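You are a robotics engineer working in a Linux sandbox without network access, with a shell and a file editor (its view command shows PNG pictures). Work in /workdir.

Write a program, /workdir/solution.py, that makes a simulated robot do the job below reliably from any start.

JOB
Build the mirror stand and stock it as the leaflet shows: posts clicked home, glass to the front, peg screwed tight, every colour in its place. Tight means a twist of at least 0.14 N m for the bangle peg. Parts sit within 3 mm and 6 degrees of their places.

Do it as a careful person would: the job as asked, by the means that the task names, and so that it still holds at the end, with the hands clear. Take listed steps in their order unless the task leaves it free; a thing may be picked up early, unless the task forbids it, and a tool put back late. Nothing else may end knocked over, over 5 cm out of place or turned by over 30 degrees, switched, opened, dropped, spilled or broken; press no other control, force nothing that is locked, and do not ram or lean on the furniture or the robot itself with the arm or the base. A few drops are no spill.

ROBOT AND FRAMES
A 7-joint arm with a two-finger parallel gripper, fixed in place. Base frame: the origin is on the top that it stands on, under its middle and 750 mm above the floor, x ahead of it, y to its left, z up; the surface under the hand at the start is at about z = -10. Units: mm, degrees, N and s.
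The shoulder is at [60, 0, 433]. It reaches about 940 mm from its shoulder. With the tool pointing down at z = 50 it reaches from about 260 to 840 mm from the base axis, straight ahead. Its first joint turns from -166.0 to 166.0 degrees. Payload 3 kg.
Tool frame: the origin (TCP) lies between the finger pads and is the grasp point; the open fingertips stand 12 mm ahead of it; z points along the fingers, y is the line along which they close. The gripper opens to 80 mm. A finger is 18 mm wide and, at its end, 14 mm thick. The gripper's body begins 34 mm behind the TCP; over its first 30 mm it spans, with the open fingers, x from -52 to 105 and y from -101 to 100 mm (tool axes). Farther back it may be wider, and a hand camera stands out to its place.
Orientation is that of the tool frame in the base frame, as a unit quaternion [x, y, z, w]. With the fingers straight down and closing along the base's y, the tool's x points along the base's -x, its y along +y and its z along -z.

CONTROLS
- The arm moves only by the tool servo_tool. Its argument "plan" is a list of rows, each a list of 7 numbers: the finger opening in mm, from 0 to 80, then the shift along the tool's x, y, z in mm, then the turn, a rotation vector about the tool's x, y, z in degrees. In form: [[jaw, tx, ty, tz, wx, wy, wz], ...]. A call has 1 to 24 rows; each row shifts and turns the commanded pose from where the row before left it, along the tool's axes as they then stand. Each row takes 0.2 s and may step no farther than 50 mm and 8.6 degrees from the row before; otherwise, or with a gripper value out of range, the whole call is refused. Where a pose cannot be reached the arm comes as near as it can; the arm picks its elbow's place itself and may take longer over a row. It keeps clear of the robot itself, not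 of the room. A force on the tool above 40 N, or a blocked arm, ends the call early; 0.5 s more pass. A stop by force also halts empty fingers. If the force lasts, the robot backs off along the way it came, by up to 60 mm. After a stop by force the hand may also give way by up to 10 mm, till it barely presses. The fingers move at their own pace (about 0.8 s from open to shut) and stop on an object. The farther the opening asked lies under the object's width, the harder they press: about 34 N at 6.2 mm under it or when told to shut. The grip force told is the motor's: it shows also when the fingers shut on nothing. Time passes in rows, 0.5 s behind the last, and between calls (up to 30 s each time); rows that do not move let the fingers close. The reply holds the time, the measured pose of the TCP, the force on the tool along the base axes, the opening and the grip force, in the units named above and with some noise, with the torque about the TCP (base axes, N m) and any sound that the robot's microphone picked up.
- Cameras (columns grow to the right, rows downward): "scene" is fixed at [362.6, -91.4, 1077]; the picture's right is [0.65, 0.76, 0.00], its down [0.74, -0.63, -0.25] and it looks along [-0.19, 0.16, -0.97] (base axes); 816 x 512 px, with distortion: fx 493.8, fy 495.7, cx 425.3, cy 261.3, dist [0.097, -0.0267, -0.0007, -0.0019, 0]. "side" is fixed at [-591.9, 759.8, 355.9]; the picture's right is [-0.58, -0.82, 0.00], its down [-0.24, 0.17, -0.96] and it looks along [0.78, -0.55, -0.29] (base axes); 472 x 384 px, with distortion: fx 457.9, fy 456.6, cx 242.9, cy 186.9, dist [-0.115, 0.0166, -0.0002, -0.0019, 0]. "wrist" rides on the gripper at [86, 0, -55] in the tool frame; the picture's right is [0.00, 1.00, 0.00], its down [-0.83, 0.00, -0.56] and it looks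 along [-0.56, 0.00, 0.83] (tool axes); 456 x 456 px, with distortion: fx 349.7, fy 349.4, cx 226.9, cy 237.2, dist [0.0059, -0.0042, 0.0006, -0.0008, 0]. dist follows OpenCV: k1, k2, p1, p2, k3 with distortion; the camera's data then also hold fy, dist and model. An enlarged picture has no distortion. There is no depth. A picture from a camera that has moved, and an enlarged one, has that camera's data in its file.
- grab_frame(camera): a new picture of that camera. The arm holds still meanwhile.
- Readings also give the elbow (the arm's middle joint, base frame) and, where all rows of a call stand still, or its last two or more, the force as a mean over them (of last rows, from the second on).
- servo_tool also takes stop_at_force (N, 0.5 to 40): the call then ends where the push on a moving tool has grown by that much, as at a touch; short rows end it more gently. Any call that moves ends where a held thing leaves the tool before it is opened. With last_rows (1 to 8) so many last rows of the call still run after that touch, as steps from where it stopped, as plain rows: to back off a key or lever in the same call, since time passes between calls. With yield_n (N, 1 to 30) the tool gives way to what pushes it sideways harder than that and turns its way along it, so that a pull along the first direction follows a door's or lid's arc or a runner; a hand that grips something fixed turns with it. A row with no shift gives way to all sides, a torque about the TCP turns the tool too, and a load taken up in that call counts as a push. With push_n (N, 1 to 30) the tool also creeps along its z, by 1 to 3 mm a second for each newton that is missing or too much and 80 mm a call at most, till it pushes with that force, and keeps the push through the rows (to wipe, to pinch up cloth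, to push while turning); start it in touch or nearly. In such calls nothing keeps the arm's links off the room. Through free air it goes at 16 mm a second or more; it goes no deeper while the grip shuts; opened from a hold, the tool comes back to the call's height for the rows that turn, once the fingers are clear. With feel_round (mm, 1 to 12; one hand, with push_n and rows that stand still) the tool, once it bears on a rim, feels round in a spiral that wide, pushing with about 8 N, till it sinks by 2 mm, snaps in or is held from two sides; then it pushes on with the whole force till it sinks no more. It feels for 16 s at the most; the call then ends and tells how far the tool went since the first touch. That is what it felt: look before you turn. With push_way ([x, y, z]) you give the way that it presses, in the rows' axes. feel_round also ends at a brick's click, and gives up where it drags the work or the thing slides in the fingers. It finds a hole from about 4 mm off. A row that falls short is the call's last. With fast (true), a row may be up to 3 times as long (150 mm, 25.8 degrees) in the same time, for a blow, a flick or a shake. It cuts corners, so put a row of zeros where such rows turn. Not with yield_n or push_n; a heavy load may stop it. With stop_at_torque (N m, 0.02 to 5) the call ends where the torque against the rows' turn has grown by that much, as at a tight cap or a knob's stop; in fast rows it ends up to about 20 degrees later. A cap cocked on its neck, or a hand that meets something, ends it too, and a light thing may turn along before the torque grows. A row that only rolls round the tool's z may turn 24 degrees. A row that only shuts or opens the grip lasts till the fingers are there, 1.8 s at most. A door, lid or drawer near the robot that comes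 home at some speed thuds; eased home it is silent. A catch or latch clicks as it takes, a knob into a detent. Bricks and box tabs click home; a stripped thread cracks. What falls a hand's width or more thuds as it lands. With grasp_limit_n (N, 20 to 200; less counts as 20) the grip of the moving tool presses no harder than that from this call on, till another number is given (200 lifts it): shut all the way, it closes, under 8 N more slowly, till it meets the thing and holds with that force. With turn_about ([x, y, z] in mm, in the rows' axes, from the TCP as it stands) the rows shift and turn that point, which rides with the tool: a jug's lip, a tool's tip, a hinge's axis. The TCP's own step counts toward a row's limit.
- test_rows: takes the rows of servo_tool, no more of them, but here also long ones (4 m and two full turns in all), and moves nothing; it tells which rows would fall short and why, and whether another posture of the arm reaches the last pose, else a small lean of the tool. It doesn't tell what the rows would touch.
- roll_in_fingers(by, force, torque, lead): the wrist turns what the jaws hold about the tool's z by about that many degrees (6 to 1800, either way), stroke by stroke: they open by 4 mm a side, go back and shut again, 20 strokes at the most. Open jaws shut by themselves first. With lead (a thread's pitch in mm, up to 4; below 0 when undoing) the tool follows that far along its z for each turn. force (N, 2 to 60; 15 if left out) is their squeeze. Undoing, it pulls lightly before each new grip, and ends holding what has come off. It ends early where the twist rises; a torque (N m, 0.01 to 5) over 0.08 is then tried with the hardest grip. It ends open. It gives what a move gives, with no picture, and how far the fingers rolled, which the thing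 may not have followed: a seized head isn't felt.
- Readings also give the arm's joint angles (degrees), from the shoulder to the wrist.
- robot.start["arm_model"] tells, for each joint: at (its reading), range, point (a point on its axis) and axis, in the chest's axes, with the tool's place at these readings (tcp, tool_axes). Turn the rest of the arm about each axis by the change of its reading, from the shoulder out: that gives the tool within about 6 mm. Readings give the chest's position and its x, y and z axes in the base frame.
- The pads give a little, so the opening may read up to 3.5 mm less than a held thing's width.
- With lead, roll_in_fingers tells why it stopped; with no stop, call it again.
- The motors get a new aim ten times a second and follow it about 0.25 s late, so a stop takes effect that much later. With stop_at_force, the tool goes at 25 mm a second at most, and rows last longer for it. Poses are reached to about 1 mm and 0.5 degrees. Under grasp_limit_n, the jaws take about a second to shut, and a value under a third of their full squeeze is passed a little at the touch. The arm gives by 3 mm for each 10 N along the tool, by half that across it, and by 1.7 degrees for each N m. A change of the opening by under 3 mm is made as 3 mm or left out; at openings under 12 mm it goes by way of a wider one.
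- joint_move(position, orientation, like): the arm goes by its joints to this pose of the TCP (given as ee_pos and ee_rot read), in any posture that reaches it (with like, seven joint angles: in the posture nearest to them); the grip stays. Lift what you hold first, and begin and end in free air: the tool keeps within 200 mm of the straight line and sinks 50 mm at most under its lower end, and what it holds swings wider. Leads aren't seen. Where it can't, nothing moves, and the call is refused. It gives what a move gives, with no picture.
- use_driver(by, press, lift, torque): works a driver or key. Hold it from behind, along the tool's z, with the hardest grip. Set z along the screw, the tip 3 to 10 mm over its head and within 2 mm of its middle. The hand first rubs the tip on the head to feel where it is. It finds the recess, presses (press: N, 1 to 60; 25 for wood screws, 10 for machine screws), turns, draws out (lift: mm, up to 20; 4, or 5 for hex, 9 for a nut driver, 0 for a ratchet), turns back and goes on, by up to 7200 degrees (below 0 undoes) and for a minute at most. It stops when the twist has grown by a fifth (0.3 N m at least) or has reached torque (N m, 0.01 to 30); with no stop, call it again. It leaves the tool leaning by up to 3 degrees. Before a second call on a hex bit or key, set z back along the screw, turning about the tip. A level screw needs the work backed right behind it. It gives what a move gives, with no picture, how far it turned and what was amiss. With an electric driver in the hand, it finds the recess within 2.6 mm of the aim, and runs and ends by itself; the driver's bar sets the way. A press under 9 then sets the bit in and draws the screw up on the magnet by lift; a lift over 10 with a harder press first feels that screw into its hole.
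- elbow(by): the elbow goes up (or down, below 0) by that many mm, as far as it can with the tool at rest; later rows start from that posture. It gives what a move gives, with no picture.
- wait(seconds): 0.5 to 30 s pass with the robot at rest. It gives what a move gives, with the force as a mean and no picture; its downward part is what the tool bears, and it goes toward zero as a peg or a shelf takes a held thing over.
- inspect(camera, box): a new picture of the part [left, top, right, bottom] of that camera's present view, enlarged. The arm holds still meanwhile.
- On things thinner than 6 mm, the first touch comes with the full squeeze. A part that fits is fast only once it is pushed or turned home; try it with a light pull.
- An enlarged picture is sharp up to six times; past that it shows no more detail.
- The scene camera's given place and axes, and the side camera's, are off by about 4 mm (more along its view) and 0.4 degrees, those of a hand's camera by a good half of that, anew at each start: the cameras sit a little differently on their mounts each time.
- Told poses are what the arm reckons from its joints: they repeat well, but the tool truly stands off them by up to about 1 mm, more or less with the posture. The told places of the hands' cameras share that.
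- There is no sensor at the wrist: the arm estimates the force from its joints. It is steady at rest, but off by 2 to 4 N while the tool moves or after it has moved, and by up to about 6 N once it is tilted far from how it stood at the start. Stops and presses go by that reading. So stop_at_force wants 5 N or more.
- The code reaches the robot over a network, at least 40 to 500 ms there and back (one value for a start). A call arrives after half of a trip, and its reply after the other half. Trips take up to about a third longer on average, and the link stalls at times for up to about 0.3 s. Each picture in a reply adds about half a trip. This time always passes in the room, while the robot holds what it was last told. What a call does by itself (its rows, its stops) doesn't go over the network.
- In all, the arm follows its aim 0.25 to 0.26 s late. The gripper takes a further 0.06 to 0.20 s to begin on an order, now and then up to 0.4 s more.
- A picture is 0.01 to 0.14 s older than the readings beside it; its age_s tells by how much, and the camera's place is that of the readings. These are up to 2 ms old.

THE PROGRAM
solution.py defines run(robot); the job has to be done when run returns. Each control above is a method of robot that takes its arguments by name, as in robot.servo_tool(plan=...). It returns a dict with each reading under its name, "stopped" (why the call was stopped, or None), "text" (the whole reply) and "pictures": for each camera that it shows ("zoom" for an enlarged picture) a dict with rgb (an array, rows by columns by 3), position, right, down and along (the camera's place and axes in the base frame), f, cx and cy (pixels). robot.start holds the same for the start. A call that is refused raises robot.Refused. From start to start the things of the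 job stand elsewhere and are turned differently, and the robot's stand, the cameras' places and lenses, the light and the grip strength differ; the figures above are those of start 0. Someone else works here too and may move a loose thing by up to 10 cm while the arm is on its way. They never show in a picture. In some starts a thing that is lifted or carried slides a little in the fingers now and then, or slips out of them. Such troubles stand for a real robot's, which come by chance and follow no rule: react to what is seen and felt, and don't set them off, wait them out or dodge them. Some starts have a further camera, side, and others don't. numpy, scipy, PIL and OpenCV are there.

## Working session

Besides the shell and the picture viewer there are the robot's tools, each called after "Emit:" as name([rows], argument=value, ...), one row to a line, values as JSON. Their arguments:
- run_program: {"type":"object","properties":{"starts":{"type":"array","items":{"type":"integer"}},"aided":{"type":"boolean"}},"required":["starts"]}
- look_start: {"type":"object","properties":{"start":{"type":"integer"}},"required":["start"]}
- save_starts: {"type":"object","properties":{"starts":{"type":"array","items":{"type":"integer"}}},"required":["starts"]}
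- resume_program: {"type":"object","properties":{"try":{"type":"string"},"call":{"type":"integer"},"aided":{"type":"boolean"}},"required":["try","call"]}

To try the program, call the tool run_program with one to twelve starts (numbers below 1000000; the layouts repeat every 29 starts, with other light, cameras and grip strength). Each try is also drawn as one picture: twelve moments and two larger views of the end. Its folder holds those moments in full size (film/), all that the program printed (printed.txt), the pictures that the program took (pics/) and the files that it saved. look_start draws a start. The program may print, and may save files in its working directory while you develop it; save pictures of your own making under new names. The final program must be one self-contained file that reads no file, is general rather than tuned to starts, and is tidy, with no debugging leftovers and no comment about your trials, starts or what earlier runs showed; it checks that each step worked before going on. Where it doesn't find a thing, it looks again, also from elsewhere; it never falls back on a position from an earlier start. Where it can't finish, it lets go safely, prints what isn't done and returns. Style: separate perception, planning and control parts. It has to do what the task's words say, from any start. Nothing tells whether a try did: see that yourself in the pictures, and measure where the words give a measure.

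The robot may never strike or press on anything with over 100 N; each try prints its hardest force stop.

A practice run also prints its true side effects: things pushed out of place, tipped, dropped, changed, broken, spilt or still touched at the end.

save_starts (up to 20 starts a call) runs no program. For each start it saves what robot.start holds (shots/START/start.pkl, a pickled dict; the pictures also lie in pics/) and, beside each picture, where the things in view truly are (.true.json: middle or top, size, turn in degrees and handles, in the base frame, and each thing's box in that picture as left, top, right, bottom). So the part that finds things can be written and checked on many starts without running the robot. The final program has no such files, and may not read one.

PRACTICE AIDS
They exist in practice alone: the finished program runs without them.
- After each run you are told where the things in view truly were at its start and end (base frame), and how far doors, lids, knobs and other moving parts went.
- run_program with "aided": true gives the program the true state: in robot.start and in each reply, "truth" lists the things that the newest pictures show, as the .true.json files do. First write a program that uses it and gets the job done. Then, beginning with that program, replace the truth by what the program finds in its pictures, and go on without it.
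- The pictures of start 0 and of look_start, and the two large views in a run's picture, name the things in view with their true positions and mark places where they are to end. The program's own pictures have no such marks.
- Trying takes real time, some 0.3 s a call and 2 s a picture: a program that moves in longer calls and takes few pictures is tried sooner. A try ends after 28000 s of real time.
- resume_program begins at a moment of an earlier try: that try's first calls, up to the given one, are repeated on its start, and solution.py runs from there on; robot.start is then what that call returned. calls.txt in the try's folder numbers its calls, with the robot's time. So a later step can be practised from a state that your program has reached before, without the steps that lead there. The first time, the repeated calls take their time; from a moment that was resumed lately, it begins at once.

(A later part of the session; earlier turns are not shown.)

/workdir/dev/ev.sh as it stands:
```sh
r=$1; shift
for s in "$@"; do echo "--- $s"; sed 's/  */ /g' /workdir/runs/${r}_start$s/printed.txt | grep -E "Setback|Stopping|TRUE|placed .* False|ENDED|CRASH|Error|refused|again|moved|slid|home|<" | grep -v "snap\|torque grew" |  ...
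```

Emit:
run_program(starts=[0,4,20,35,36,42,25,28], aided=true)

```text
start 0: the program ran to its end; ended at 626 s after 295 calls; force stops 1, the hardest at 40 N; side effects: none; picture: runs/032_start0/film.png
truly, at the start (base frame, mm): mirror middle [65.0, 486.0, 58.0], turned -62.0 degrees; top rail middle [-98.0, 400.0, 10.0], turned -62.0 degrees; bangle middle [523.0, -55.0, 4.0], turned -51.0 degrees; lipstick rack middle [325.0, -93.0, 10.0], turned -51.0 degrees; brush holder middle [227.0, -199.0, 13.0], turned 37.0 degrees; red lipstick middle [441.0, -16.0, 32.0], turned -85.0 degrees; pink lipstick middle [436.0, 123.0, 26.0], turned 117.0 degrees; orange lipstick middle [354.0, 2.0, 32.0], turned 160.0 degrees; purple lipstick middle [384.0, -65.0, 32.0], turned -104.0 degrees; teal nail polish middle [392.0, 19.0, 29.0], turned -51.0 degrees; yellow nail polish middle [431.0, -129.0, 29.0], turned 7.0 degrees; black powder brush middle [442.0, 60.0, 58.0], turned -51.0 degrees; white blusher brush middle [477.0, 18.0, 58.0], turned -51.0 degrees; grooved post middle [-52.0, 492.0, 70.0], turned -62.0 degrees; grooved post middle [-23.0, 440.0, 70.0], turned -62.0 degrees; bangle peg middle [9.0, 378.0, 22.0], turned 118.0 degrees
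truly, at the end (base frame, mm): mirror middle [284.0, 246.0, 74.0], turned -51.0 degrees; top rail middle [285.0, 246.0, 143.0], turned 129.0 degrees; bangle middle [523.0, -55.0, 4.0], turned -51.0 degrees; lipstick rack middle [325.0, -93.0, 10.0], turned -51.0 degrees; brush holder middle [141.0, 304.0, 23.0], turned 128.0 degrees; red lipstick middle [441.0, -16.0, 32.0], turned -85.0 degrees; pink lipstick middle [436.0, 123.0, 26.0], turned 117.0 degrees; orange lipstick middle [354.0, 2.0, 32.0], turned 160.0 degrees; purple lipstick middle [384.0, -65.0, 32.0], turned -104.0 degrees; teal nail polish middle [392.0, 19.0, 29.0], turned -51.0 degrees; yellow nail polish middle [431.0, -129.0, 29.0], turned 7.0 degrees; black powder brush middle [442.0, 60.0, 58.0], turned -51.0 degrees; white blusher brush middle [477.0, 18.0, 58.0], turned -51.0 degrees; grooved post middle [230.0, 315.0, 74.0], turned -52.0 degrees; grooved post middle [340.0, 177.0, 74.0], turned -52.0 degrees; bangle peg middle [301.0, 98.0, 38.0], turned 141.0 degrees
                                                                                                                                                                                                                                                                                                                                                                                                                                                                                                                                                                                                                                                                                                                                                                                                                                                                                                                                                                                                                                                                                                                                                                                                                                                                                                                                                                                      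                                                                                                                                                                                                                                                                                                                                                                                                                                                                                                                                                                                                                                                                                                                                                                                                                                                                                                                                                                                                                                                                                                                                              
open: ['lipstick rack', 'red lipstick', 'pink lipstick'] 551 s

start 4: the program ran to its end; ended at 603 s after 297 calls; force stops 0; side effects: none; picture: runs/032_start4/film.png
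truly, at the start (base frame, mm): mirror middle [24.0, 460.0, 64.0], turned -42.0 degrees; top rail middle [-101.0, 323.0, 16.0], turned -42.0 degrees; bangle middle [571.0, -2.0, 10.0], turned -39.0 degrees; lipstick rack middle [281.0, -133.0, 10.0], turned -26.0 degrees; brush holder middle [469.0, -128.0, 24.0], turned -105.0 degrees; red lipstick middle [511.0, -87.0, 38.0], turned 93.0 degrees; pink lipstick middle [378.0, 6.0, 38.0], turned -39.0 degrees; orange lipstick middle [514.0, -40.0, 38.0], turned -39.0 degrees; purple lipstick middle [410.0, -33.0, 38.0], turned 26.0 degrees; teal nail polish middle [427.0, 44.0, 35.0], turned -39.0 degrees; yellow nail polish middle [474.0, 6.0, 35.0], turned -39.0 degrees; black powder brush middle [471.0, 159.0, 7.0], turned -119.0 degrees; white blusher brush middle [511.0, 59.0, 63.0], turned -39.0 degrees; grooved post middle [-88.0, 427.0, 76.0], turned -42.0 degrees; grooved post middle [-44.0, 386.0, 76.0], turned -42.0 degrees; bangle peg middle [8.0, 339.0, 28.0], turned 138.0 degrees
truly, at the end (base frame, mm): mirror middle [278.0, 240.0, 80.0], turned 141.0 degrees; top rail middle [277.0, 240.0, 149.0], turned 141.0 degrees; bangle middle [571.0, -2.0, 10.0], turned -39.0 degrees; lipstick rack middle [281.0, -133.0, 10.0], turned -26.0 degrees; brush holder middle [469.0, -128.0, 24.0], turned -105.0 degrees; red lipstick middle [511.0, -87.0, 38.0], turned 93.0 degrees; pink lipstick middle [378.0, 6.0, 38.0], turned -39.0 degrees; orange lipstick middle [514.0, -40.0, 38.0], turned -39.0 degrees; purple lipstick middle [410.0, -33.0, 38.0], turned 26.0 degrees; teal nail polish middle [427.0, 44.0, 35.0], turned -39.0 degrees; yellow nail polish middle [474.0, 6.0, 35.0], turned -39.0 degrees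; black powder brush middle [471.0, 159.0, 7.0], turned -119.0 degrees; white blusher brush middle [511.0, 59.0, 63.0], turned -39.0 degrees; grooved post middle [209.0, 296.0, 80.0], turned -39.0 degrees; grooved post middle [346.0, 185.0, 80.0], turned -39.0 degrees; bangle peg middle [324.0, 99.0, 44.0], turned 100.0 degrees
                                                                                                                                                                                                                                                                                                                                                                                                                                                                                                                                                                                                                                                                                                                                                                                                                                                                                                                                                                                                                                                                                                                                                                                                                                                                                                                                                                                                                                                                                                                                                                                                                                                                                                                                                                                                                                                                                                                                                                                                                                                                                                                                                      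                                                                                                                                                                                                                                                                                                                                                                               
open: ['brush holder', 'lipstick rack', 'red lipstick'] 558 s

start 20: the program ran to its end; ended at 1681 s after 982 calls; force stops 0; side effects: none; picture: runs/032_start20/film.png
truly, at the start (base frame, mm): mirror middle [78.0, 432.0, 65.0], turned -45.0 degrees; top rail middle [-52.0, 300.0, 17.0], turned -45.0 degrees; bangle middle [595.0, -76.0, 11.0], turned -44.0 degrees; lipstick rack middle [404.0, -137.0, 17.0], turned -44.0 degrees; brush holder middle [498.0, -198.0, 26.0], turned -44.0 degrees; red lipstick middle [387.0, -59.0, 39.0], turned -88.0 degrees; pink lipstick middle [555.0, -155.0, 39.0], turned -173.0 degrees; orange lipstick middle [478.0, -274.0, 33.0], turned 148.0 degrees; purple lipstick middle [543.0, -112.0, 39.0], turned -72.0 degrees; teal nail polish middle [456.0, -18.0, 36.0], turned -44.0 degrees; yellow nail polish middle [499.0, -60.0, 36.0], turned -44.0 degrees; black powder brush middle [497.0, 95.0, 8.0], turned -111.0 degrees; white blusher brush middle [541.0, -10.0, 65.0], turned -44.0 degrees; grooved post middle [-35.0, 403.0, 77.0], turned -45.0 degrees; grooved post middle [8.0, 361.0, 77.0], turned -45.0 degrees; bangle peg middle [49.0, 296.0, 23.0], turned -18.0 degrees
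truly, at the end (base frame, mm): mirror middle [330.0, 191.0, 81.0], turned -48.0 degrees; top rail middle [331.0, 191.0, 150.0], turned 131.0 degrees; bangle middle [355.0, 44.0, 27.0], turned 58.0 degrees; lipstick rack middle [242.0, 154.0, 21.0], turned -48.0 degrees; brush holder middle [184.0, 240.0, 30.0], turned 132.0 degrees; red lipstick middle [209.0, 191.0, 47.0], turned -49.0 degrees; pink lipstick middle [232.0, 167.0, 47.0], turned 132.0 degrees; orange lipstick middle [253.0, 142.0, 47.0], turned -138.0 degrees; purple lipstick middle [275.0, 118.0, 47.0], turned -139.0 degrees; teal nail polish middle [295.0, 77.0, 40.0], turned -106.0 degrees; yellow nail polish middle [331.0, 108.0, 40.0], turned -97.0 degrees; black powder brush middle [198.0, 253.0, 73.0], turned 90.0 degrees; white blusher brush middle [151.0, 415.0, 11.0], turned -111.0 degrees; grooved post middle [273.0, 257.0, 81.0], turned -48.0 degrees; grooved post middle [390.0, 125.0, 81.0], turned -49.0 degrees; bangle peg middle [354.0, 44.0, 45.0], turned 43.0 degrees
                                                                                                                                                                                                                                                                                                                                                                                                                                                                                                                                                                                                                                                                                                                                                                                                                                                                                                                                                                                                                                                                                                                                                                                                                                                                                                                                                                                 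                                                                                                                                                                                                                                                                                                                                                                                                                                                                                                                                                                                                                                                                                                                                                                                                                                                                                                                                                                                                                                                                                                                                                                             
open: ['white blusher brush'] 1503 s

start 35: the program ran to its end; ended at 299 s after 154 calls; force stops 1, the hardest at 40 N; side effects: none; picture: runs/032_start35/film.png
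truly, at the start (base frame, mm): mirror middle [364.0, 380.0, 67.0], turned -91.0 degrees; top rail middle [95.0, 250.0, 5.0], turned -13.0 degrees; bangle middle [384.0, -314.0, 13.0], turned -92.0 degrees; lipstick rack middle [211.0, -211.0, 19.0], turned -92.0 degrees; brush holder middle [229.0, -322.0, 28.0], turned -92.0 degrees; red lipstick middle [272.0, -244.0, 41.0], turned -92.0 degrees; pink lipstick middle [276.0, -154.0, 41.0], turned -92.0 degrees; orange lipstick middle [298.0, -321.0, 41.0], turned -145.0 degrees; purple lipstick middle [274.0, -199.0, 41.0], turned -92.0 degrees; teal nail polish middle [335.0, -172.0, 38.0], turned -92.0 degrees; yellow nail polish middle [313.0, -224.0, 38.0], turned 83.0 degrees; black powder brush middle [539.0, -293.0, 11.0], turned -47.0 degrees; white blusher brush middle [398.0, -229.0, 67.0], turned -92.0 degrees; grooved post middle [265.0, 441.0, 79.0], turned -91.0 degrees; grooved post middle [264.0, 381.0, 79.0], turned -91.0 degrees; bangle peg middle [263.0, 311.0, 31.0], turned 89.0 degrees
truly, at the end (base frame, mm): mirror middle [375.0, 77.0, 83.0], turned -87.0 degrees; top rail middle [95.0, 250.0, 5.0], turned -13.0 degrees; bangle middle [384.0, -314.0, 13.0], turned -92.0 degrees; lipstick rack middle [211.0, -211.0, 19.0], turned -92.0 degrees; brush holder middle [229.0, -322.0, 28.0], turned -92.0 degrees; red lipstick middle [272.0, -244.0, 41.0], turned -92.0 degrees; pink lipstick middle [276.0, -154.0, 41.0], turned -92.0 degrees; orange lipstick middle [298.0, -321.0, 41.0], turned -145.0 degrees; purple lipstick middle [274.0, -199.0, 41.0], turned -92.0 degrees; teal nail polish middle [335.0, -172.0, 38.0], turned -92.0 degrees; yellow nail polish middle [313.0, -224.0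, 38.0], turned 83.0 degrees; black powder brush middle [539.0, -293.0, 11.0], turned -47.0 degrees; white blusher brush middle [398.0, -229.0, 67.0], turned -92.0 degrees; grooved post middle [370.0, 164.0, 84.0], turned -87.0 degrees; grooved post middle [379.0, -12.0, 84.0], turned 93.0 degrees; bangle peg middle [263.0, 311.0, 31.0], turned 89.0 degrees
                                                                                                                                                                                                                                                                                                                                                                                                                                                                                                                                                                                                                                                                                                                                                                                                                                                                                                                                                                                                                                                                                                                                                                                                                                                                                                                                                                                                                                                                                                                                                                                                                                                                                                                                                                                                                                                                                                                                                                                                                                                                                                                        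                                                                                                                                                                                                                                                                                                                                                                                                                    
open: ['top rail', 'bangle peg', 'brush holder'] 301 s

start 36: the program ran to its end; ended at 1351 s after 807 calls; force stops 1, the hardest at 40 N; side effects: none; picture: runs/032_start36/film.png
truly, at the start (base frame, mm): mirror middle [73.0, 483.0, 59.0], turned -45.0 degrees; top rail middle [-56.0, 211.0, 4.0], turned 43.0 degrees; bangle middle [585.0, -60.0, 5.0], turned -52.0 degrees; lipstick rack middle [390.0, -80.0, 11.0], turned 137.0 degrees; brush holder middle [471.0, -167.0, 20.0], turned -52.0 degrees; red lipstick middle [454.0, -79.0, 33.0], turned -52.0 degrees; pink lipstick middle [399.0, -8.0, 33.0], turned -52.0 degrees; orange lipstick middle [476.0, 147.0, 27.0], turned -119.0 degrees; purple lipstick middle [426.0, -44.0, 33.0], turned -52.0 degrees; teal nail polish middle [533.0, -114.0, 30.0], turned -100.0 degrees; yellow nail polish middle [512.0, -22.0, 30.0], turned -111.0 degrees; black powder brush middle [634.0, 143.0, 3.0], turned 167.0 degrees; white blusher brush middle [540.0, 13.0, 59.0], turned -52.0 degrees; grooved post middle [-40.0, 454.0, 72.0], turned -45.0 degrees; grooved post middle [2.0, 412.0, 72.0], turned -45.0 degrees; bangle peg middle [52.0, 363.0, 23.0], turned 135.0 degrees
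truly, at the end (base frame, mm): mirror middle [299.0, 249.0, 75.0], turned -46.0 degrees; top rail middle [299.0, 249.0, 145.0], turned -46.0 degrees; bangle middle [329.0, 103.0, 21.0], turned 70.0 degrees; lipstick rack middle [212.0, 209.0, 15.0], turned -46.0 degrees; brush holder middle [150.0, 293.0, 24.0], turned 134.0 degrees; red lipstick middle [178.0, 244.0, 41.0], turned -136.0 degrees; pink lipstick middle [201.0, 221.0, 41.0], turned -136.0 degrees; orange lipstick middle [224.0, 197.0, 41.0], turned -136.0 degrees; purple lipstick middle [247.0, 173.0, 41.0], turned -46.0 degrees; teal nail polish middle [268.0, 133.0, 34.0], turned -159.0 degrees; yellow nail polish middle [303.0, 166.0, 34.0], turned -115.0 degrees; black powder brush middle [594.0, 172.0, 3.0], turned 110.0 degrees; white blusher brush middle [135.0, 279.0, 67.0], turned 148.0 degrees; grooved post middle [238.0, 312.0, 76.0], turned -46.0 degrees; grooved post middle [360.0, 185.0, 76.0], turned 134.0 degrees; bangle peg middle [328.0, 103.0, 40.0], turned 73.0 degrees
                                                                                                                                                                                                                                                                                                                                                                                                                                                                                                                                                                                                                                                                                                                                                                                                                                                                                                                                                                                                                                                                                                                                                                                                                                                                                                                                                                             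                                                                                                                                                                                                                                                                                                                                                                                                                                                                                                                                                                                                                                                                                                                                                                                                                                                                                                                                                                                                                                                                                                                                                                                  
open: ['black powder brush'] 1381 s

start 42: the program ran to its end; ended at 1071 s after 646 calls; force stops 0; side effects: none; picture: runs/032_start42/film.png
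truly, at the start (base frame, mm): mirror middle [364.0, 2.0, 59.0], turned -85.0 degrees; top rail middle [179.0, -13.0, 11.0], turned -85.0 degrees; bangle middle [347.0, -703.0, 5.0], turned -91.0 degrees; lipstick rack middle [33.0, -511.0, 5.0], turned 51.0 degrees; brush holder middle [58.0, -708.0, 14.0], turned -145.0 degrees; red lipstick middle [234.0, -635.0, 33.0], turned -91.0 degrees; pink lipstick middle [236.0, -545.0, 33.0], turned -91.0 degrees; orange lipstick middle [260.0, -694.0, 33.0], turned 54.0 degrees; purple lipstick middle [235.0, -590.0, 33.0], turned -91.0 degrees; teal nail polish middle [296.0, -562.0, 30.0], turned -91.0 degrees; yellow nail polish middle [295.0, -622.0, 30.0], turned -91.0 degrees; black powder brush middle [361.0, -563.0, 59.0], turned -91.0 degrees; white blusher brush middle [360.0, -618.0, 59.0], turned -91.0 degrees; grooved post middle [259.0, 54.0, 71.0], turned -85.0 degrees; grooved post middle [264.0, -6.0, 71.0], turned -85.0 degrees; bangle peg middle [270.0, -76.0, 23.0], turned 95.0 degrees
truly, at the end (base frame, mm): mirror middle [353.0, -322.0, 75.0], turned -91.0 degrees; top rail middle [352.0, -322.0, 144.0], turned 89.0 degrees; bangle middle [270.0, -446.0, 21.0], turned -78.0 degrees; lipstick rack middle [263.0, -289.0, 15.0], turned 89.0 degrees; brush holder middle [279.0, -186.0, 24.0], turned -91.0 degrees; red lipstick middle [265.0, -239.0, 41.0], turned -1.0 degrees; pink lipstick middle [264.0, -272.0, 41.0], turned -92.0 degrees; orange lipstick middle [263.0, -306.0, 41.0], turned -1.0 degrees; purple lipstick middle [262.0, -338.0, 41.0], turned -91.0 degrees; teal nail polish middle [248.0, -382.0, 34.0], turned -16.0 degrees; yellow nail polish middle [296.0, -383.0, 34.0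], turned -92.0 degrees; black powder brush middle [299.0, -186.0, 67.0], turned -91.0 degrees; white blusher brush middle [259.0, -185.0, 67.0], turned 58.0 degrees; grooved post middle [354.0, -235.0, 75.0], turned -91.0 degrees; grooved post middle [350.0, -411.0, 75.0], turned 88.0 degrees; bangle peg middle [270.0, -446.0, 39.0], turned 141.0 degrees
                                                                                                                                                                                                                                                                                                                                                                                                                                                                                                                                                                                                                                                                                                                                                                                                                                                                                                                                                                                                                                                                                                                                                                                                                                                                                                                                                                                                                                                                                                                                                                                                                                                                                                                                                                                                                                                                                                                                                                                                                                                                                                                          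                                                                                                                                                                                                                                                                                                                                                                                                                                                          
open: [] 919 s

start 25: the program ran to its end; ended at 2084 s after 869 calls; force stops 0; side effects: none; picture: runs/032_start25/film.png
truly, at the start (base frame, mm): mirror middle [9.0, 492.0, 68.0], turned -46.0 degrees; top rail middle [-124.0, 365.0, 20.0], turned -46.0 degrees; bangle middle [547.0, 41.0, 14.0], turned -39.0 degrees; lipstick rack middle [297.0, -188.0, 14.0], turned 152.0 degrees; brush holder middle [461.0, -89.0, 29.0], turned -39.0 degrees; red lipstick middle [424.0, -7.0, 42.0], turned -39.0 degrees; pink lipstick middle [359.0, 68.0, 42.0], turned -55.0 degrees; orange lipstick middle [514.0, -38.0, 42.0], turned -169.0 degrees; purple lipstick middle [390.0, 21.0, 42.0], turned -39.0 degrees; teal nail polish middle [416.0, 120.0, 39.0], turned -141.0 degrees; yellow nail polish middle [456.0, 33.0, 39.0], turned 94.0 degrees; black powder brush middle [463.0, 207.0, 11.0], turned -83.0 degrees; white blusher brush middle [488.0, 102.0, 68.0], turned -39.0 degrees; grooved post middle [-104.0, 467.0, 80.0], turned -46.0 degrees; grooved post middle [-63.0, 423.0, 80.0], turned -46.0 degrees; bangle peg middle [6.0, 382.0, 26.0], turned 90.0 degrees
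truly, at the end (base frame, mm): mirror middle [254.0, 280.0, 84.0], turned -41.0 degrees; top rail middle [255.0, 280.0, 153.0], turned 139.0 degrees; bangle middle [547.0, 41.0, 14.0], turned -39.0 degrees; lipstick rack middle [475.0, 45.0, 24.0], turned 132.0 degrees; brush holder middle [102.0, 309.0, 33.0], turned 139.0 degrees; red lipstick middle [385.0, -44.0, 16.0], turned -48.0 degrees; pink lipstick middle [359.0, 68.0, 42.0], turned -55.0 degrees; orange lipstick middle [514.0, -38.0, 42.0], turned -169.0 degrees; purple lipstick middle [390.0, 21.0, 42.0], turned -39.0 degrees; teal nail polish middle [416.0, 120.0, 39.0], turned -141.0 degrees; yellow nail polish middle [438.0, 9.0, 39.0], turned 84.0 degrees; black powder brush middle [463.0, 207.0, 11.0], turned -83.0 degrees; white blusher brush middle [488.0, 102.0, 68.0], turned -50.0 degrees; grooved post middle [188.0, 337.0, 84.0], turned -40.0 degrees; grooved post middle [321.0, 222.0, 84.0], turned 139.0 degrees; bangle peg middle [296.0, 138.0, 48.0], turned 62.0 degrees
                                                                                                                                                                                                                                                                                                                                                                                                                                                                                                                                                                                                                                                                                                                                                                                                                                                                                                                                                                                                                                                                                                                                                                                                                                                                                                                                                                                     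                                                                                                                                                                                                                                                                                                                                                                                                                                                                                                                                                                                                                                                                                                                                                                                                                                                                                                                                                                                                                                                                                                                                              
open: ['lipstick rack', 'red lipstick', 'pink lipstick'] 2218 s

start 28: the program ran to its end; ended at 658 s after 312 calls; force stops 1, the hardest at 40 N; side effects: none; picture: runs/032_start28/film.png
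truly, at the start (base frame, mm): mirror middle [64.0, 497.0, 65.0], turned -44.0 degrees; top rail middle [-64.0, 363.0, 17.0], turned -44.0 degrees; bangle middle [570.0, 26.0, 11.0], turned 172.0 degrees; lipstick rack middle [374.0, -36.0, 17.0], turned -47.0 degrees; brush holder middle [238.0, -95.0, 20.0], turned -175.0 degrees; red lipstick middle [450.0, -17.0, 39.0], turned 60.0 degrees; pink lipstick middle [425.0, 7.0, 39.0], turned -128.0 degrees; orange lipstick middle [471.0, -78.0, 39.0], turned 13.0 degrees; purple lipstick middle [538.0, -58.0, 39.0], turned 29.0 degrees; teal nail polish middle [450.0, 84.0, 36.0], turned 164.0 degrees; yellow nail polish middle [473.0, 36.0, 36.0], turned -47.0 degrees; black powder brush middle [514.0, 121.0, 14.0], turned -140.0 degrees; white blusher brush middle [517.0, 84.0, 65.0], turned -47.0 degrees; grooved post middle [-48.0, 466.0, 77.0], turned -44.0 degrees; grooved post middle [-5.0, 424.0, 77.0], turned -44.0 degrees; bangle peg middle [46.0, 376.0, 29.0], turned 136.0 degrees
truly, at the end (base frame, mm): mirror middle [303.0, 277.0, 81.0], turned -45.0 degrees; top rail middle [303.0, 277.0, 150.0], turned 135.0 degrees; bangle middle [570.0, 26.0, 11.0], turned 172.0 degrees; lipstick rack middle [374.0, -36.0, 17.0], turned -47.0 degrees; brush holder middle [153.0, 319.0, 30.0], turned -45.0 degrees; red lipstick middle [450.0, -17.0, 39.0], turned 60.0 degrees; pink lipstick middle [425.0, 7.0, 39.0], turned -128.0 degrees; orange lipstick middle [471.0, -78.0, 39.0], turned 13.0 degrees; purple lipstick middle [538.0, -58.0, 39.0], turned 29.0 degrees; teal nail polish middle [450.0, 84.0, 36.0], turned 164.0 degrees; yellow nail polish middle [473.0, 36.0, 36.0], turned -47.0 degrees;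 black powder brush middle [514.0, 121.0, 14.0], turned -140.0 degrees; white blusher brush middle [517.0, 84.0, 65.0], turned -47.0 degrees; grooved post middle [241.0, 339.0, 81.0], turned -45.0 degrees; grooved post middle [365.0, 214.0, 81.0], turned -46.0 degrees; bangle peg middle [334.0, 132.0, 45.0], turned 76.0 degrees
                                                                                                                                                                                                                                                                                                                                                                                                                                                                                                                                                                                                                                                                                                                                                                                                                                                                                                                                                                                                                                                                                                                                                                                                                                                                                                                                                                                                                                                                                                                                                                                                                                                                                                                                                                                                                                                                                                                                                                                                                                                                                                                                                      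                                                                                                                                                                                                                                                                                                                                                                              
open: ['lipstick rack', 'red lipstick', 'pink lipstick'] 592 s
```

```bash
cd /workdir/dev; W=125 bash ev.sh 032 0 4 35 28 | grep -v "TRUE MOVE" | head -90
```

```text
--- 0
[61] < servo_tool {} stopped in row 20: the force on the tool passed its limit at 40 N 
[61] slid [23.97 19.03 2.42] [28.82 23.2 0. ] [4.67 3.76 0. ] [-1.7 -0.2 0.2] 40.0
[75] board again 0.85 [-4.38 -3.35 -0. ] -0.11
[172] TRUE SLIDE top rail [-0.56 -1.28 3.72]
Setback: there is no way to move the lipstick rack
ENDED 
--- 4
[61] slid [10.89 13.63 1.8 ] [11.35 13.97 0. ] [3.78 4.66 0. ] [-12.2 -11.5 11.2] 40.0
[76] board again 0.85 [-2.27 -2.7 -0. ] -0.07
Setback: there is no way to move the lipstick rack
ENDED 
--- 35
[59] < servo_tool {} stopped in row 15: the force on the tool passed its limit at 40 N 
[59] slid [19.64 0.58 2.92] [36.95 1.84 0. ] [5.99 0.3 0. ] [-2.3 0.7 -1.3] 40.0
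[73] board again 0.85 [-4.96 -0.08 -0. ] -0.11
[96] TRUE SLIDE grooved post [ 0.06 -0.05 -2.61]
Setback: there is no way to move the top rail
ENDED 
--- 28
[57] < servo_tool {} stopped in row 16: the force on the tool passed its limit at 40 N 
[57] slid [16.42 17.07 1.34] [26.11 26.21 0. ] [4.23 4.25 0. ] [-3.4 -1.8 2.3] 40.0
[70] board again 0.86 [-2.78 -3. -0. ] -0.17
Setback: there is no way to move the lipstick rack
ENDED 
```

```bash
cd /workdir/dev && wc -l parts/*.py && cat cfg.json && cat parts/54_slide.py
```

```text
   269 parts/10_geom.py
   482 parts/20_kit.py
   398 parts/30_view.py
    49 parts/32_layout.py
   132 parts/34_finder.py
   124 parts/50_plan.py
   348 parts/52_plan2.py
   148 parts/54_slide.py
   138 parts/60_control.py
   226 parts/62_eyes.py
   264 parts/64_hand.py
   116 parts/70_job.py
  2694 total
{"aided":1,"setbacks":8}


TIPTOE, PLAY = 2.5, 6.0  # pushing fingertips stay this high over the floor, and start this far from the thing
SLIDE_LENGTHS = (30, 45, 65, 85, 105, 130, 160)


class Slide:
    """A level shift of the thing at a pose by the fingers; pushed at a point off its middle, it trails and turns."""

    def __init__(self, T, by, at=np.zeros(3), aside=0.0, length=1.0):
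        self.T, self.by, self.at = T, by, at
        self.curve = -aside / (aside ** 2 + length ** 2 / 12)
        self.opening = 0.0 if aside or length < 150 else 40.0
        self.station, self.play = None, np.zeros(3)  # where the hand starts, and how far it goes before it pushes

    def motion(self, share=1.0):
        angle = np.degrees(np.arctan(np.sinh(share * norm(self.by) * self.curve)))
        return pose(*self.at + share * self.by, angle) @ pose(*-self.at)


def tiptoes(point, opening, yaws, way=np.zeros(3)):
    """The tool poses at which the fingertips are as low as a point, and over it or, going along a way, up to it."""
    tools = []
    for grasp in grasps([(0, 0, 0, 0)], yaws, (0, 10, 20, 27, 37, 47), opening):
        corners = finger_boxes(opening).at(grasp.T).corners()
        lowest = corners[:, 2].min()
        corners = corners[corners[:, 2] < lowest + (21 if way.any() else 0.01)]
        lead = corners[corners @ way > (corners @ way).max() - 0.5].mean(0)
        tools.append(shifted(grasp.T, point - (*lead[:2], lowest)))
    return np.array(tools)


def plan_reach(world, tools, opening, by=np.zeros(3), fixed=Boxes()):
    """The best station at one of the tool poses from which the hand can go on past fixed boxes, or None."""
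    obstacles, hand = world.obstacles(), PALM + finger_boxes(opening)
    near, fixed = ((boxes + STAND).within(tools[0, :3, 3], 500) for boxes in (obstacles, fixed))
    palm = np.minimum(box_clearance(PALM, tools, near, 15.0), swept_clearance(PALM, tools, by, fixed, 15.0))
    k = np.flatnonzero(palm > 5)
    k = k[np.minimum(box_clearance(hand, tools[k], near), swept_clearance(hand, tools[k], by, fixed)) > 1.9]
    ways = free_ways(tools[k], hand, Boxes(), near + fixed.at(pose(*-by)))
    k, ways = k[~np.isnan(ways[:, 0])], ways[~np.isnan(ways[:, 0])]
    if not len(k):
        return None
    q, cost = postures_through(tools[k], (ways * BACK, by, by + ways * BACK), obstacles)
    cost += 1.5 * ramp(palm[k], 15, 3) ** 2 + 2 * norm(tools[k, :2, 2]) + [world.mistrust(T) for T in tools[k]]
    best = cost.argmin()
    return Station(None, tools[k[best]], 0.0, opening, ways[best], q[best], cost[best]) if cost[best] < np.inf else None


def plan_press(world, point):
    """The best station at which the shut fingers are just over a point, or None."""
    return plan_reach(world, tiptoes(point + TIPTOE * UP, 0.0, ALL_ROUND), 0.0)


def sort_out(world, T):
    """The boxes that go along when the thing at a pose slides, and those that stay."""
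    boxes = world.obstacles()
    with world.supposing(T, pose(0.01)):
        moves = abs(world.obstacles().T - boxes.T).max((1, 2)) > 1e-3
    return boxes[moves], boxes[~moves]


def slides_freely(world, slide):
    moving, fixed = sort_out(world, slide.T)
    gaps = box_clearance(moving, [raised(slide.motion(t), 2.5) for t in np.linspace(0, 1.1, 9)], fixed + STAND, 3.0)
    return gaps.min() > min(1, gaps[0] - 0.3)


def plan_hand(world, slide):
    """Finds a slide its station: a tray is gripped by an empty stand, all else is pushed.  Tells whether there is one."""
    (moving, fixed), way = sort_out(world, slide.T), unit(slide.by)
    for tray, stands, width, z in ((world.parts_tray, POST_STANDS, 30, 16), (world.stock_tray, BRUSH_STANDS.values(), 22, 24)):
        if slide.T is tray:
            tools = [tray @ pose(*xy) @ g.T for xy in stands for g in grasps([(0, 0, z, 0)], QUARTERS, LEANS, width)]
            slide.station = plan_reach(world, np.array(tools), width + 12.0, slide.by, fixed)
            return slide.station is not None
    for yaws in (HALVES,) if slide.opening else (QUARTERS, ALL_ROUND):
        tools = tiptoes(slide.at - PLAY * way, slide.opening, yaw_of(pose(*way), 3) + np.array(yaws), way)
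        slide.station, slide.play = plan_reach(world, tools, slide.opening, slide.by + PLAY * way, fixed), PLAY * way
        if slide.station is not None:
            return True
    return False


def plan_board_slide(world):
    """How to push the board back a little by the rack's pocket, if it is too near the robot for the hand; else None."""
    board = world.board
    if norm((board[:3, 3] - SHOULDER)[:2]) < 315 and apart(board, world.room)[0] < 5:
        for length, x in ((37, 0), (28, 0), (37, -78), (18, 0)):
            at = apply(board, (x - 5, RACK_POCKET[1] + 18, TIPTOE - POCKET_DEPTH))
            slide = Slide(board, length * board[:3, 1], at, -x, 2 * norm(np.array(BOARD_HALF)))
            if slides_freely(world, slide) and plan_hand(world, slide):
                return slide
    return None


def tray_slides(tray, length):
    return [Slide(tray, length * pose(yaw=a)[:3, 0]) for a in range(0, 360, 20)]


def part_slides(world, part, length):
    """Pushes on the sides of a low part, at their middle and near the ends of long ones; it may lever round a corner."""
    corners = part.kind.shape.boxes.at(part.T).corners() - part.middle
    axis = part.T[:3, 2 if part.T[2, 2] < 0.5 else 0]
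    for yaw in QUARTERS if np.ptp(corners[:, 2]) < 50 else ():
        way, across = pose(yaw=yaw + yaw_of(pose(*axis), 3))[:3, :2].T
        half = np.ptp(corners @ across) / 2
        for aside in (0, half - 20, 20 - half) if half > 55 else (0,):
            near = corners[corners @ across * aside >= 0.5 * aside ** 2]
            at = part.middle + (near @ way).min() * way + aside * across
            at[2] = world.floor(at[None] - 14 * way)[0] + TIPTOE
            slides = [Slide(part.T, length * way, at, aside, 2 * half * lever) for lever in (1, 0.7, 0.1)]
            yield next((slide for slide in slides if slides_freely(world, slide)), slides[0])


def freeing_slides(world, part, gives, trays):
    """Slides of a part or a tray after which the hand can take the part; short ones come first."""
    def cost_after(slide, share=1.0):
        with world.supposing(slide.T, slide.motion(share)):
            safe = slide.T is not part.T or world.over_table([part.middle])[0]
            return plan_transfer(world, part, part.T, None, gives)[0][0] if safe else np.inf

    for length in SLIDE_LENGTHS:
        slides = sum((tray_slides(tray, length) for tray in trays), list(part_slides(world, part, length)))
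        options = [(cost_after(slide), slide) for slide in slides if slides_freely(world, slide)]
        for cost, slide in sorted(options, key=lambda option: option[0]):
            if cost < np.inf and cost_after(slide, 1 - 12 / length) < np.inf and plan_hand(world, slide):
                yield slide


def plan_freeing(world, part):
    """The next slide that helps the hand to get at a part; a tray may have to make way first.  None if none does."""
    gives = giving_stations(world, part, world.seat(part), part.kind.grasps)
    tray = min(world.parts_tray, world.stock_tray, key=lambda T: apart(T, part.T)[0])
    if not gives or any(T is part.T for T in world.riders(tray)):
        return next(freeing_slides(world, part, gives, [tray]), None) if gives else None
    with world.supposing(tray, pose(z=-2000)):
        hinders = plan_transfer(world, part, part.T, None, gives)[0][0] < np.inf
        wishes = list(itertools.islice(freeing_slides(world, part, gives, []), 6))
    for slide in freeing_slides(world, part, gives, [tray] * int(hinders)):
        return slide
    for length in SLIDE_LENGTHS:
        for slide in tray_slides(tray, length):
            with world.supposing(tray, slide.motion(1 - 8 / length)):
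                helps = any(slides_freely(world, wish) for wish in wishes) and any(freeing_slides(world, part, gives, []))
            if helps and slides_freely(world, slide) and plan_hand(world, slide):
                return slide
    return None
```

```bash
cd /workdir/dev && cat parts/70_job.py && cat ev.sh && cat dev.py
```

```text
# ======================================================================= the job


class Job:
    def __init__(self, robot):
        self.arm, self.world = Arm(robot), World()
        self.scout = Scout(self.arm, self.world)
        self.fitter = Fitter(self.arm, self.world, self.scout)
        self.slides = []  # the poses of the things that were slid, with their shifts
        self.pressed = set()  # the parts that have been pressed home in vain since they were last taken

    def next_move(self, parts):
        """Of a step's open parts, the first that is easy to move, else the least hard."""
        plans = []
        for part in parts:
            plans.append((*plan_move(self.world, part, self.world.seat(part)), part))
            if plans[-1][0] < DETOUR + 1:
                break
        return min(plans, key=lambda plan: plan[0])[1:]

    def free_one(self, parts):
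        slide = next(filter(None, (plan_freeing(self.world, part) for part in parts)), None)
        if slide is None:
            raise Setback(f"there is no way to move the {parts[0].name}")
        log('== slide', slide.T[:3, 3], slide.by)
        self.slides.append((slide.T, self.fitter.slide(slide)))

    def work_on(self, parts):
        for part in parts:
            if self.world.depth_in_seat(part, part.T) and part.kind is PEG:
                return self.fitter.screw_home(part)
            if self.world.depth_in_seat(part, part.T) and part.kind is not BANGLE and part not in self.pressed:
                self.pressed.add(part)
                return self.fitter.press_home(part)
        take, give, seat, part = self.next_move(parts)
        if take is None:
            return self.free_one(parts)
        log('==', part.name, take.cost, give.cost, 'lean', take.grasp.lean, take.grasp.T[:3, 3], 'h', give.height, take.q, give.q)
        self.pressed.discard(part)
        self.fitter.pick(part, take)
        return self.fitter.put(give, seat)

    def open_parts(self, names):
        return [self.world.parts[name] for name in names if not self.world.parts[name].placed]

    def advance(self, names):
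        """Does the next thing that a step needs; tells whether there was nothing left."""
        self.scout.find_lost()
        parts = self.open_parts(names)
        if parts:
            mark(self)
            self.work_on(parts)
        return not parts

    def make_room(self):
        slide = plan_board_slide(self.world)
        if slide:
            self.fitter.slide(slide)
        return True

    def put_trays_back(self):
        """Slides a tray back that was slid aside; tells whether none is left that can be."""
        for tray in (self.world.parts_tray, self.world.stock_tray):
            back = -sum((by for T, by in self.slides if T is tray), np.zeros(3))
            for by in np.outer((0.95, 0.8, 0.65, 0.5), back) if norm(back) > 25 else ():
                slide = Slide(tray, by)
                if slides_freely(self.world, slide) and plan_hand(self.world, slide):
                    self.slides.append((tray, self.fitter.slide(slide)))
                    return False
        return True

    def persist(self, tries, action, *arguments):
        """Repeats an action till it tells that it is through, recovering from setbacks."""
        for _ in range(tries):
            try:
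                if action(*arguments):
                    return True
            except Setback as setback:
                print("Setback:", setback)
                self.recover(setback)
        return False

    def recover(self, setback):
        """Gets the hand empty, and keeps in mind where things went wrong."""
        fitter = self.fitter
        if not fitter.has_dropped() and self.scout.target is not None and not isinstance(setback, Moved):
            self.world.mishaps.append(self.scout.target)
        if fitter.part is not None:
            fitter.set_down()

    def do(self):
        if not self.persist(3, self.scout.survey):
            raise Setback("not all things on the table could be made out")
        self.persist(2, self.make_room)
        for _ in range(3):
            for names in STEPS:
                if not self.persist(10 + 5 * len(names), self.advance, names):
                    raise Setback("a step does not work out")
            self.persist(6, self.put_trays_back)
            self.persist(3, self.scout.inspect_work)
            if not self.open_parts(KINDS):
                return


def run(robot):
    job = Job(robot)
    try:
        job.do()
    except Setback as setback:
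        print("Stopping:", setback)
        job.persist(6, job.put_trays_back)
        job.persist(3, job.scout.withdraw)
    left = [part.name for part in job.open_parts(KINDS)]
    print("Not done: " + ", ".join(left) if left else "The mirror stand is built and stocked.")
r=$1; shift
for s in "$@"; do echo "--- $s"; sed 's/  */ /g' /workdir/runs/${r}_start$s/printed.txt | grep -E "Setback|Stopping|TRUE|placed .* False|ENDED|CRASH|Error|refused|again|moved|slid|home|<" | grep -v "snap\|torque grew" | sed 's/(the readings.*//; s/; the commanded pose.*//' | cut -c1-${W:-150}; done
# ---- dev only
import pickle,time,os,sys,json
np.set_printoptions(precision=2,suppress=True,linewidth=200)
CFG=json.load(open('/workdir/dev/cfg.json'))
KEPT=[];STATE={'n':0,'truth':[]};T0=time.time()
def log(*a): print(f"[{STATE['n']}]",*[round(float(x),2) if isinstance(x,(float,np.floating)) else x for x in a])
def plain(o):
    if isinstance(o,View): return dict(_v=1,told=o.told,tool=o.tool,joints=o.joints,T=o.T,f=o.f,centre=o.centre,png=cv2.imencode('.png',o.rgb.astype(np.uint8))[1],blinds=plain(o.blinds))
    if isinstance(o,Boxes): return dict(_b=1,T=o.T,half=o.half)
    if isinstance(o,Shape): return dict(_s=1,rows=o.edges.rows,boxes=plain(o.boxes))
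    if isinstance(o,World): return dict(_w=1,f={k:v for k,v in o.__dict__.items() if k!='parts'},p={n:{k:v for k,v in p.__dict__.items() if k!='kind'} for n,p in o.parts.items()})
    if isinstance(o,(list,tuple)): return [plain(x) for x in o]
    return copy.deepcopy(o)
def keep(tag,**k):
    with open('kept.pkl','ab') as f: pickle.dump(dict(tag=tag,n=STATE['n'],truth=STATE['truth'],**{a:plain(b) for a,b in k.items()}),f)
def mark(job):
    if STATE.get('last')==STATE['n'] and not STATE.get('end'): raise KeyboardInterrupt
    STATE['last']=STATE['n']
    log('MARK',round(time.time()-T0),'s');keep('mark',world=job.world,mount=job.arm.calibration.__dict__,jaw=job.arm.jaw)
_call=Arm.call
def call(self,control,**k):
    STATE['n']+=1
    try: r=_call(self,control,**k)
    except Setback: STATE['n']-=1;log('refused',np.array(k.get('like',[])),self.joints);raise
    with open('calls.pkl','ab') as f: pickle.dump((STATE['n'],control,k,{a:b for a,b in r.items() if a not in ('pictures','text')}),f)
    if r.get('truth'):
        STATE['truth']=r['truth'];f=STATE['job'].fitter;held=f.part.name.replace('first','grooved').replace('second','grooved') if f.part else None
        if 'ee_pos' in r:
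          near=sorted([t for t in r['truth'] if t['name']==held],key=lambda t:norm(np.array(t['centre'])-r['ee_pos']))
          if near and norm(np.array(near[0]['centre'])-r['ee_pos'])<110:
            c=apply(inv(self.told),near[0]['centre']);o=STATE.get('inhand')
            if o is None or o[0]!=held: STATE['inhand']=(held,c)
            elif norm(c-o[1])>2.6 and self.jaw==0: log('TRUE SLIDE',held,c-o[1]);STATE['inhand']=(held,c)
          if not held: STATE['inhand']=None
          for t in r['truth']:
            if 'post' in t['name']: continue
            o=STATE.setdefault('where',{}).get(t['name']);STATE['where'][t['name']]=None if t['name']==held else t['centre']
            if o is not None and t['name']!=held and norm(np.array(o)-t['centre'])>4: log('TRUE MOVE',t['name'],o,t['centre'],t['tilt'],'tcp',r['ee_pos'])
          if held: STATE.setdefault('where',{})[held]=None
    extra={a:b for a,b in r.items() if not a.startswith('stopped in row') and a not in ('taken','stops so far','every row is in reach') and 'joints allow' not in a and 'times; it' not in a and a not in ('stopped','text','clock','ee_pos','ee_rot','force','mean force','torque','grip_width','grip_force','joint angles','elbow','truth','pictures','chest position','chest axes')}
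    if extra or (r['stopped'] and 'as much as' not in r['stopped']): log('  <',control,extra,r['stopped'] if r['stopped'] and 'as much as' not in r['stopped'] else '')
    return r
Arm.call=call
if CFG.get('aided'):
    SEEN={}
    _look=Arm.look
    def look(self,*a):
        v=_look(self,*a);SEEN.update({(t['name'],str(t['centre']) if 'post' in t['name'] else ''):t for t in STATE['truth']});return v
    Arm.look=look
    _survey=Scout.survey
    def survey(self): _survey(self);keep('truth',all=list(SEEN.values()));return True
    Scout.survey=survey
if 'run' in globals(): _run=run
else: _run=lambda robot: Job(robot).do()
_rec=Job.recover
def rec(self,s):
    _rec(self,s);STATE['sb']=STATE.get('sb',0)+(not isinstance(s,Moved))
    if STATE['sb']>=CFG.get('setbacks',4): raise KeyboardInterrupt
Job.recover=rec
_init=Job.__init__
def init(self,robot):
    _init(self,robot);STATE['job']=self
    if CFG.get('resume'):
        path,n=CFG['resume'];STATE['n']=n
        f=open(f'/workdir/runs/{path}/kept.pkl','rb')
        while True:
            d=pickle.load(f)
            if d['tag']=='mark' and d['n']==n: break
        self.world.__dict__.update(d['world']['f'])
        for k,v in d['world']['p'].items(): self.world.parts[k].__dict__.update(v)
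        for p in self.world.parts.values():
            if p.placed: p.T=self.world.seat(p).T
        self.arm.calibration.__dict__,self.arm.jaw=d['mount'],d['jaw']
        import glob
        self.arm.lenses={c:json.load(open(f'/workdir/runs/{CFG.get("first",path)}/pics/000_{c}.json'))|{'rgb':cv2.imread(f'/workdir/runs/{CFG.get("first",path)}/pics/000_{c}.png')} for c in ('wrist','scene')}
        Scout.survey=lambda self:True;self.world.room=self.world.room.copy()
Job.__init__=init
def run(robot):
    try: _run(robot)
    except (Setback,KeyboardInterrupt) as e: print('ENDED',e)
    except Exception: import traceback;print('CRASH',traceback.format_exc())
    STATE['end']=1
    job=STATE['job'];mark(job)
    if job.world.board is not None: np.save('board.npy',job.world.board)
    print(' '*2600);print('open:',[n for n,p in job.world.parts.items() if not p.placed][:3],round(time.time()-T0),'s')
if CFG.get('script'): exec(open('/workdir/dev/'+CFG['script']).read())
```

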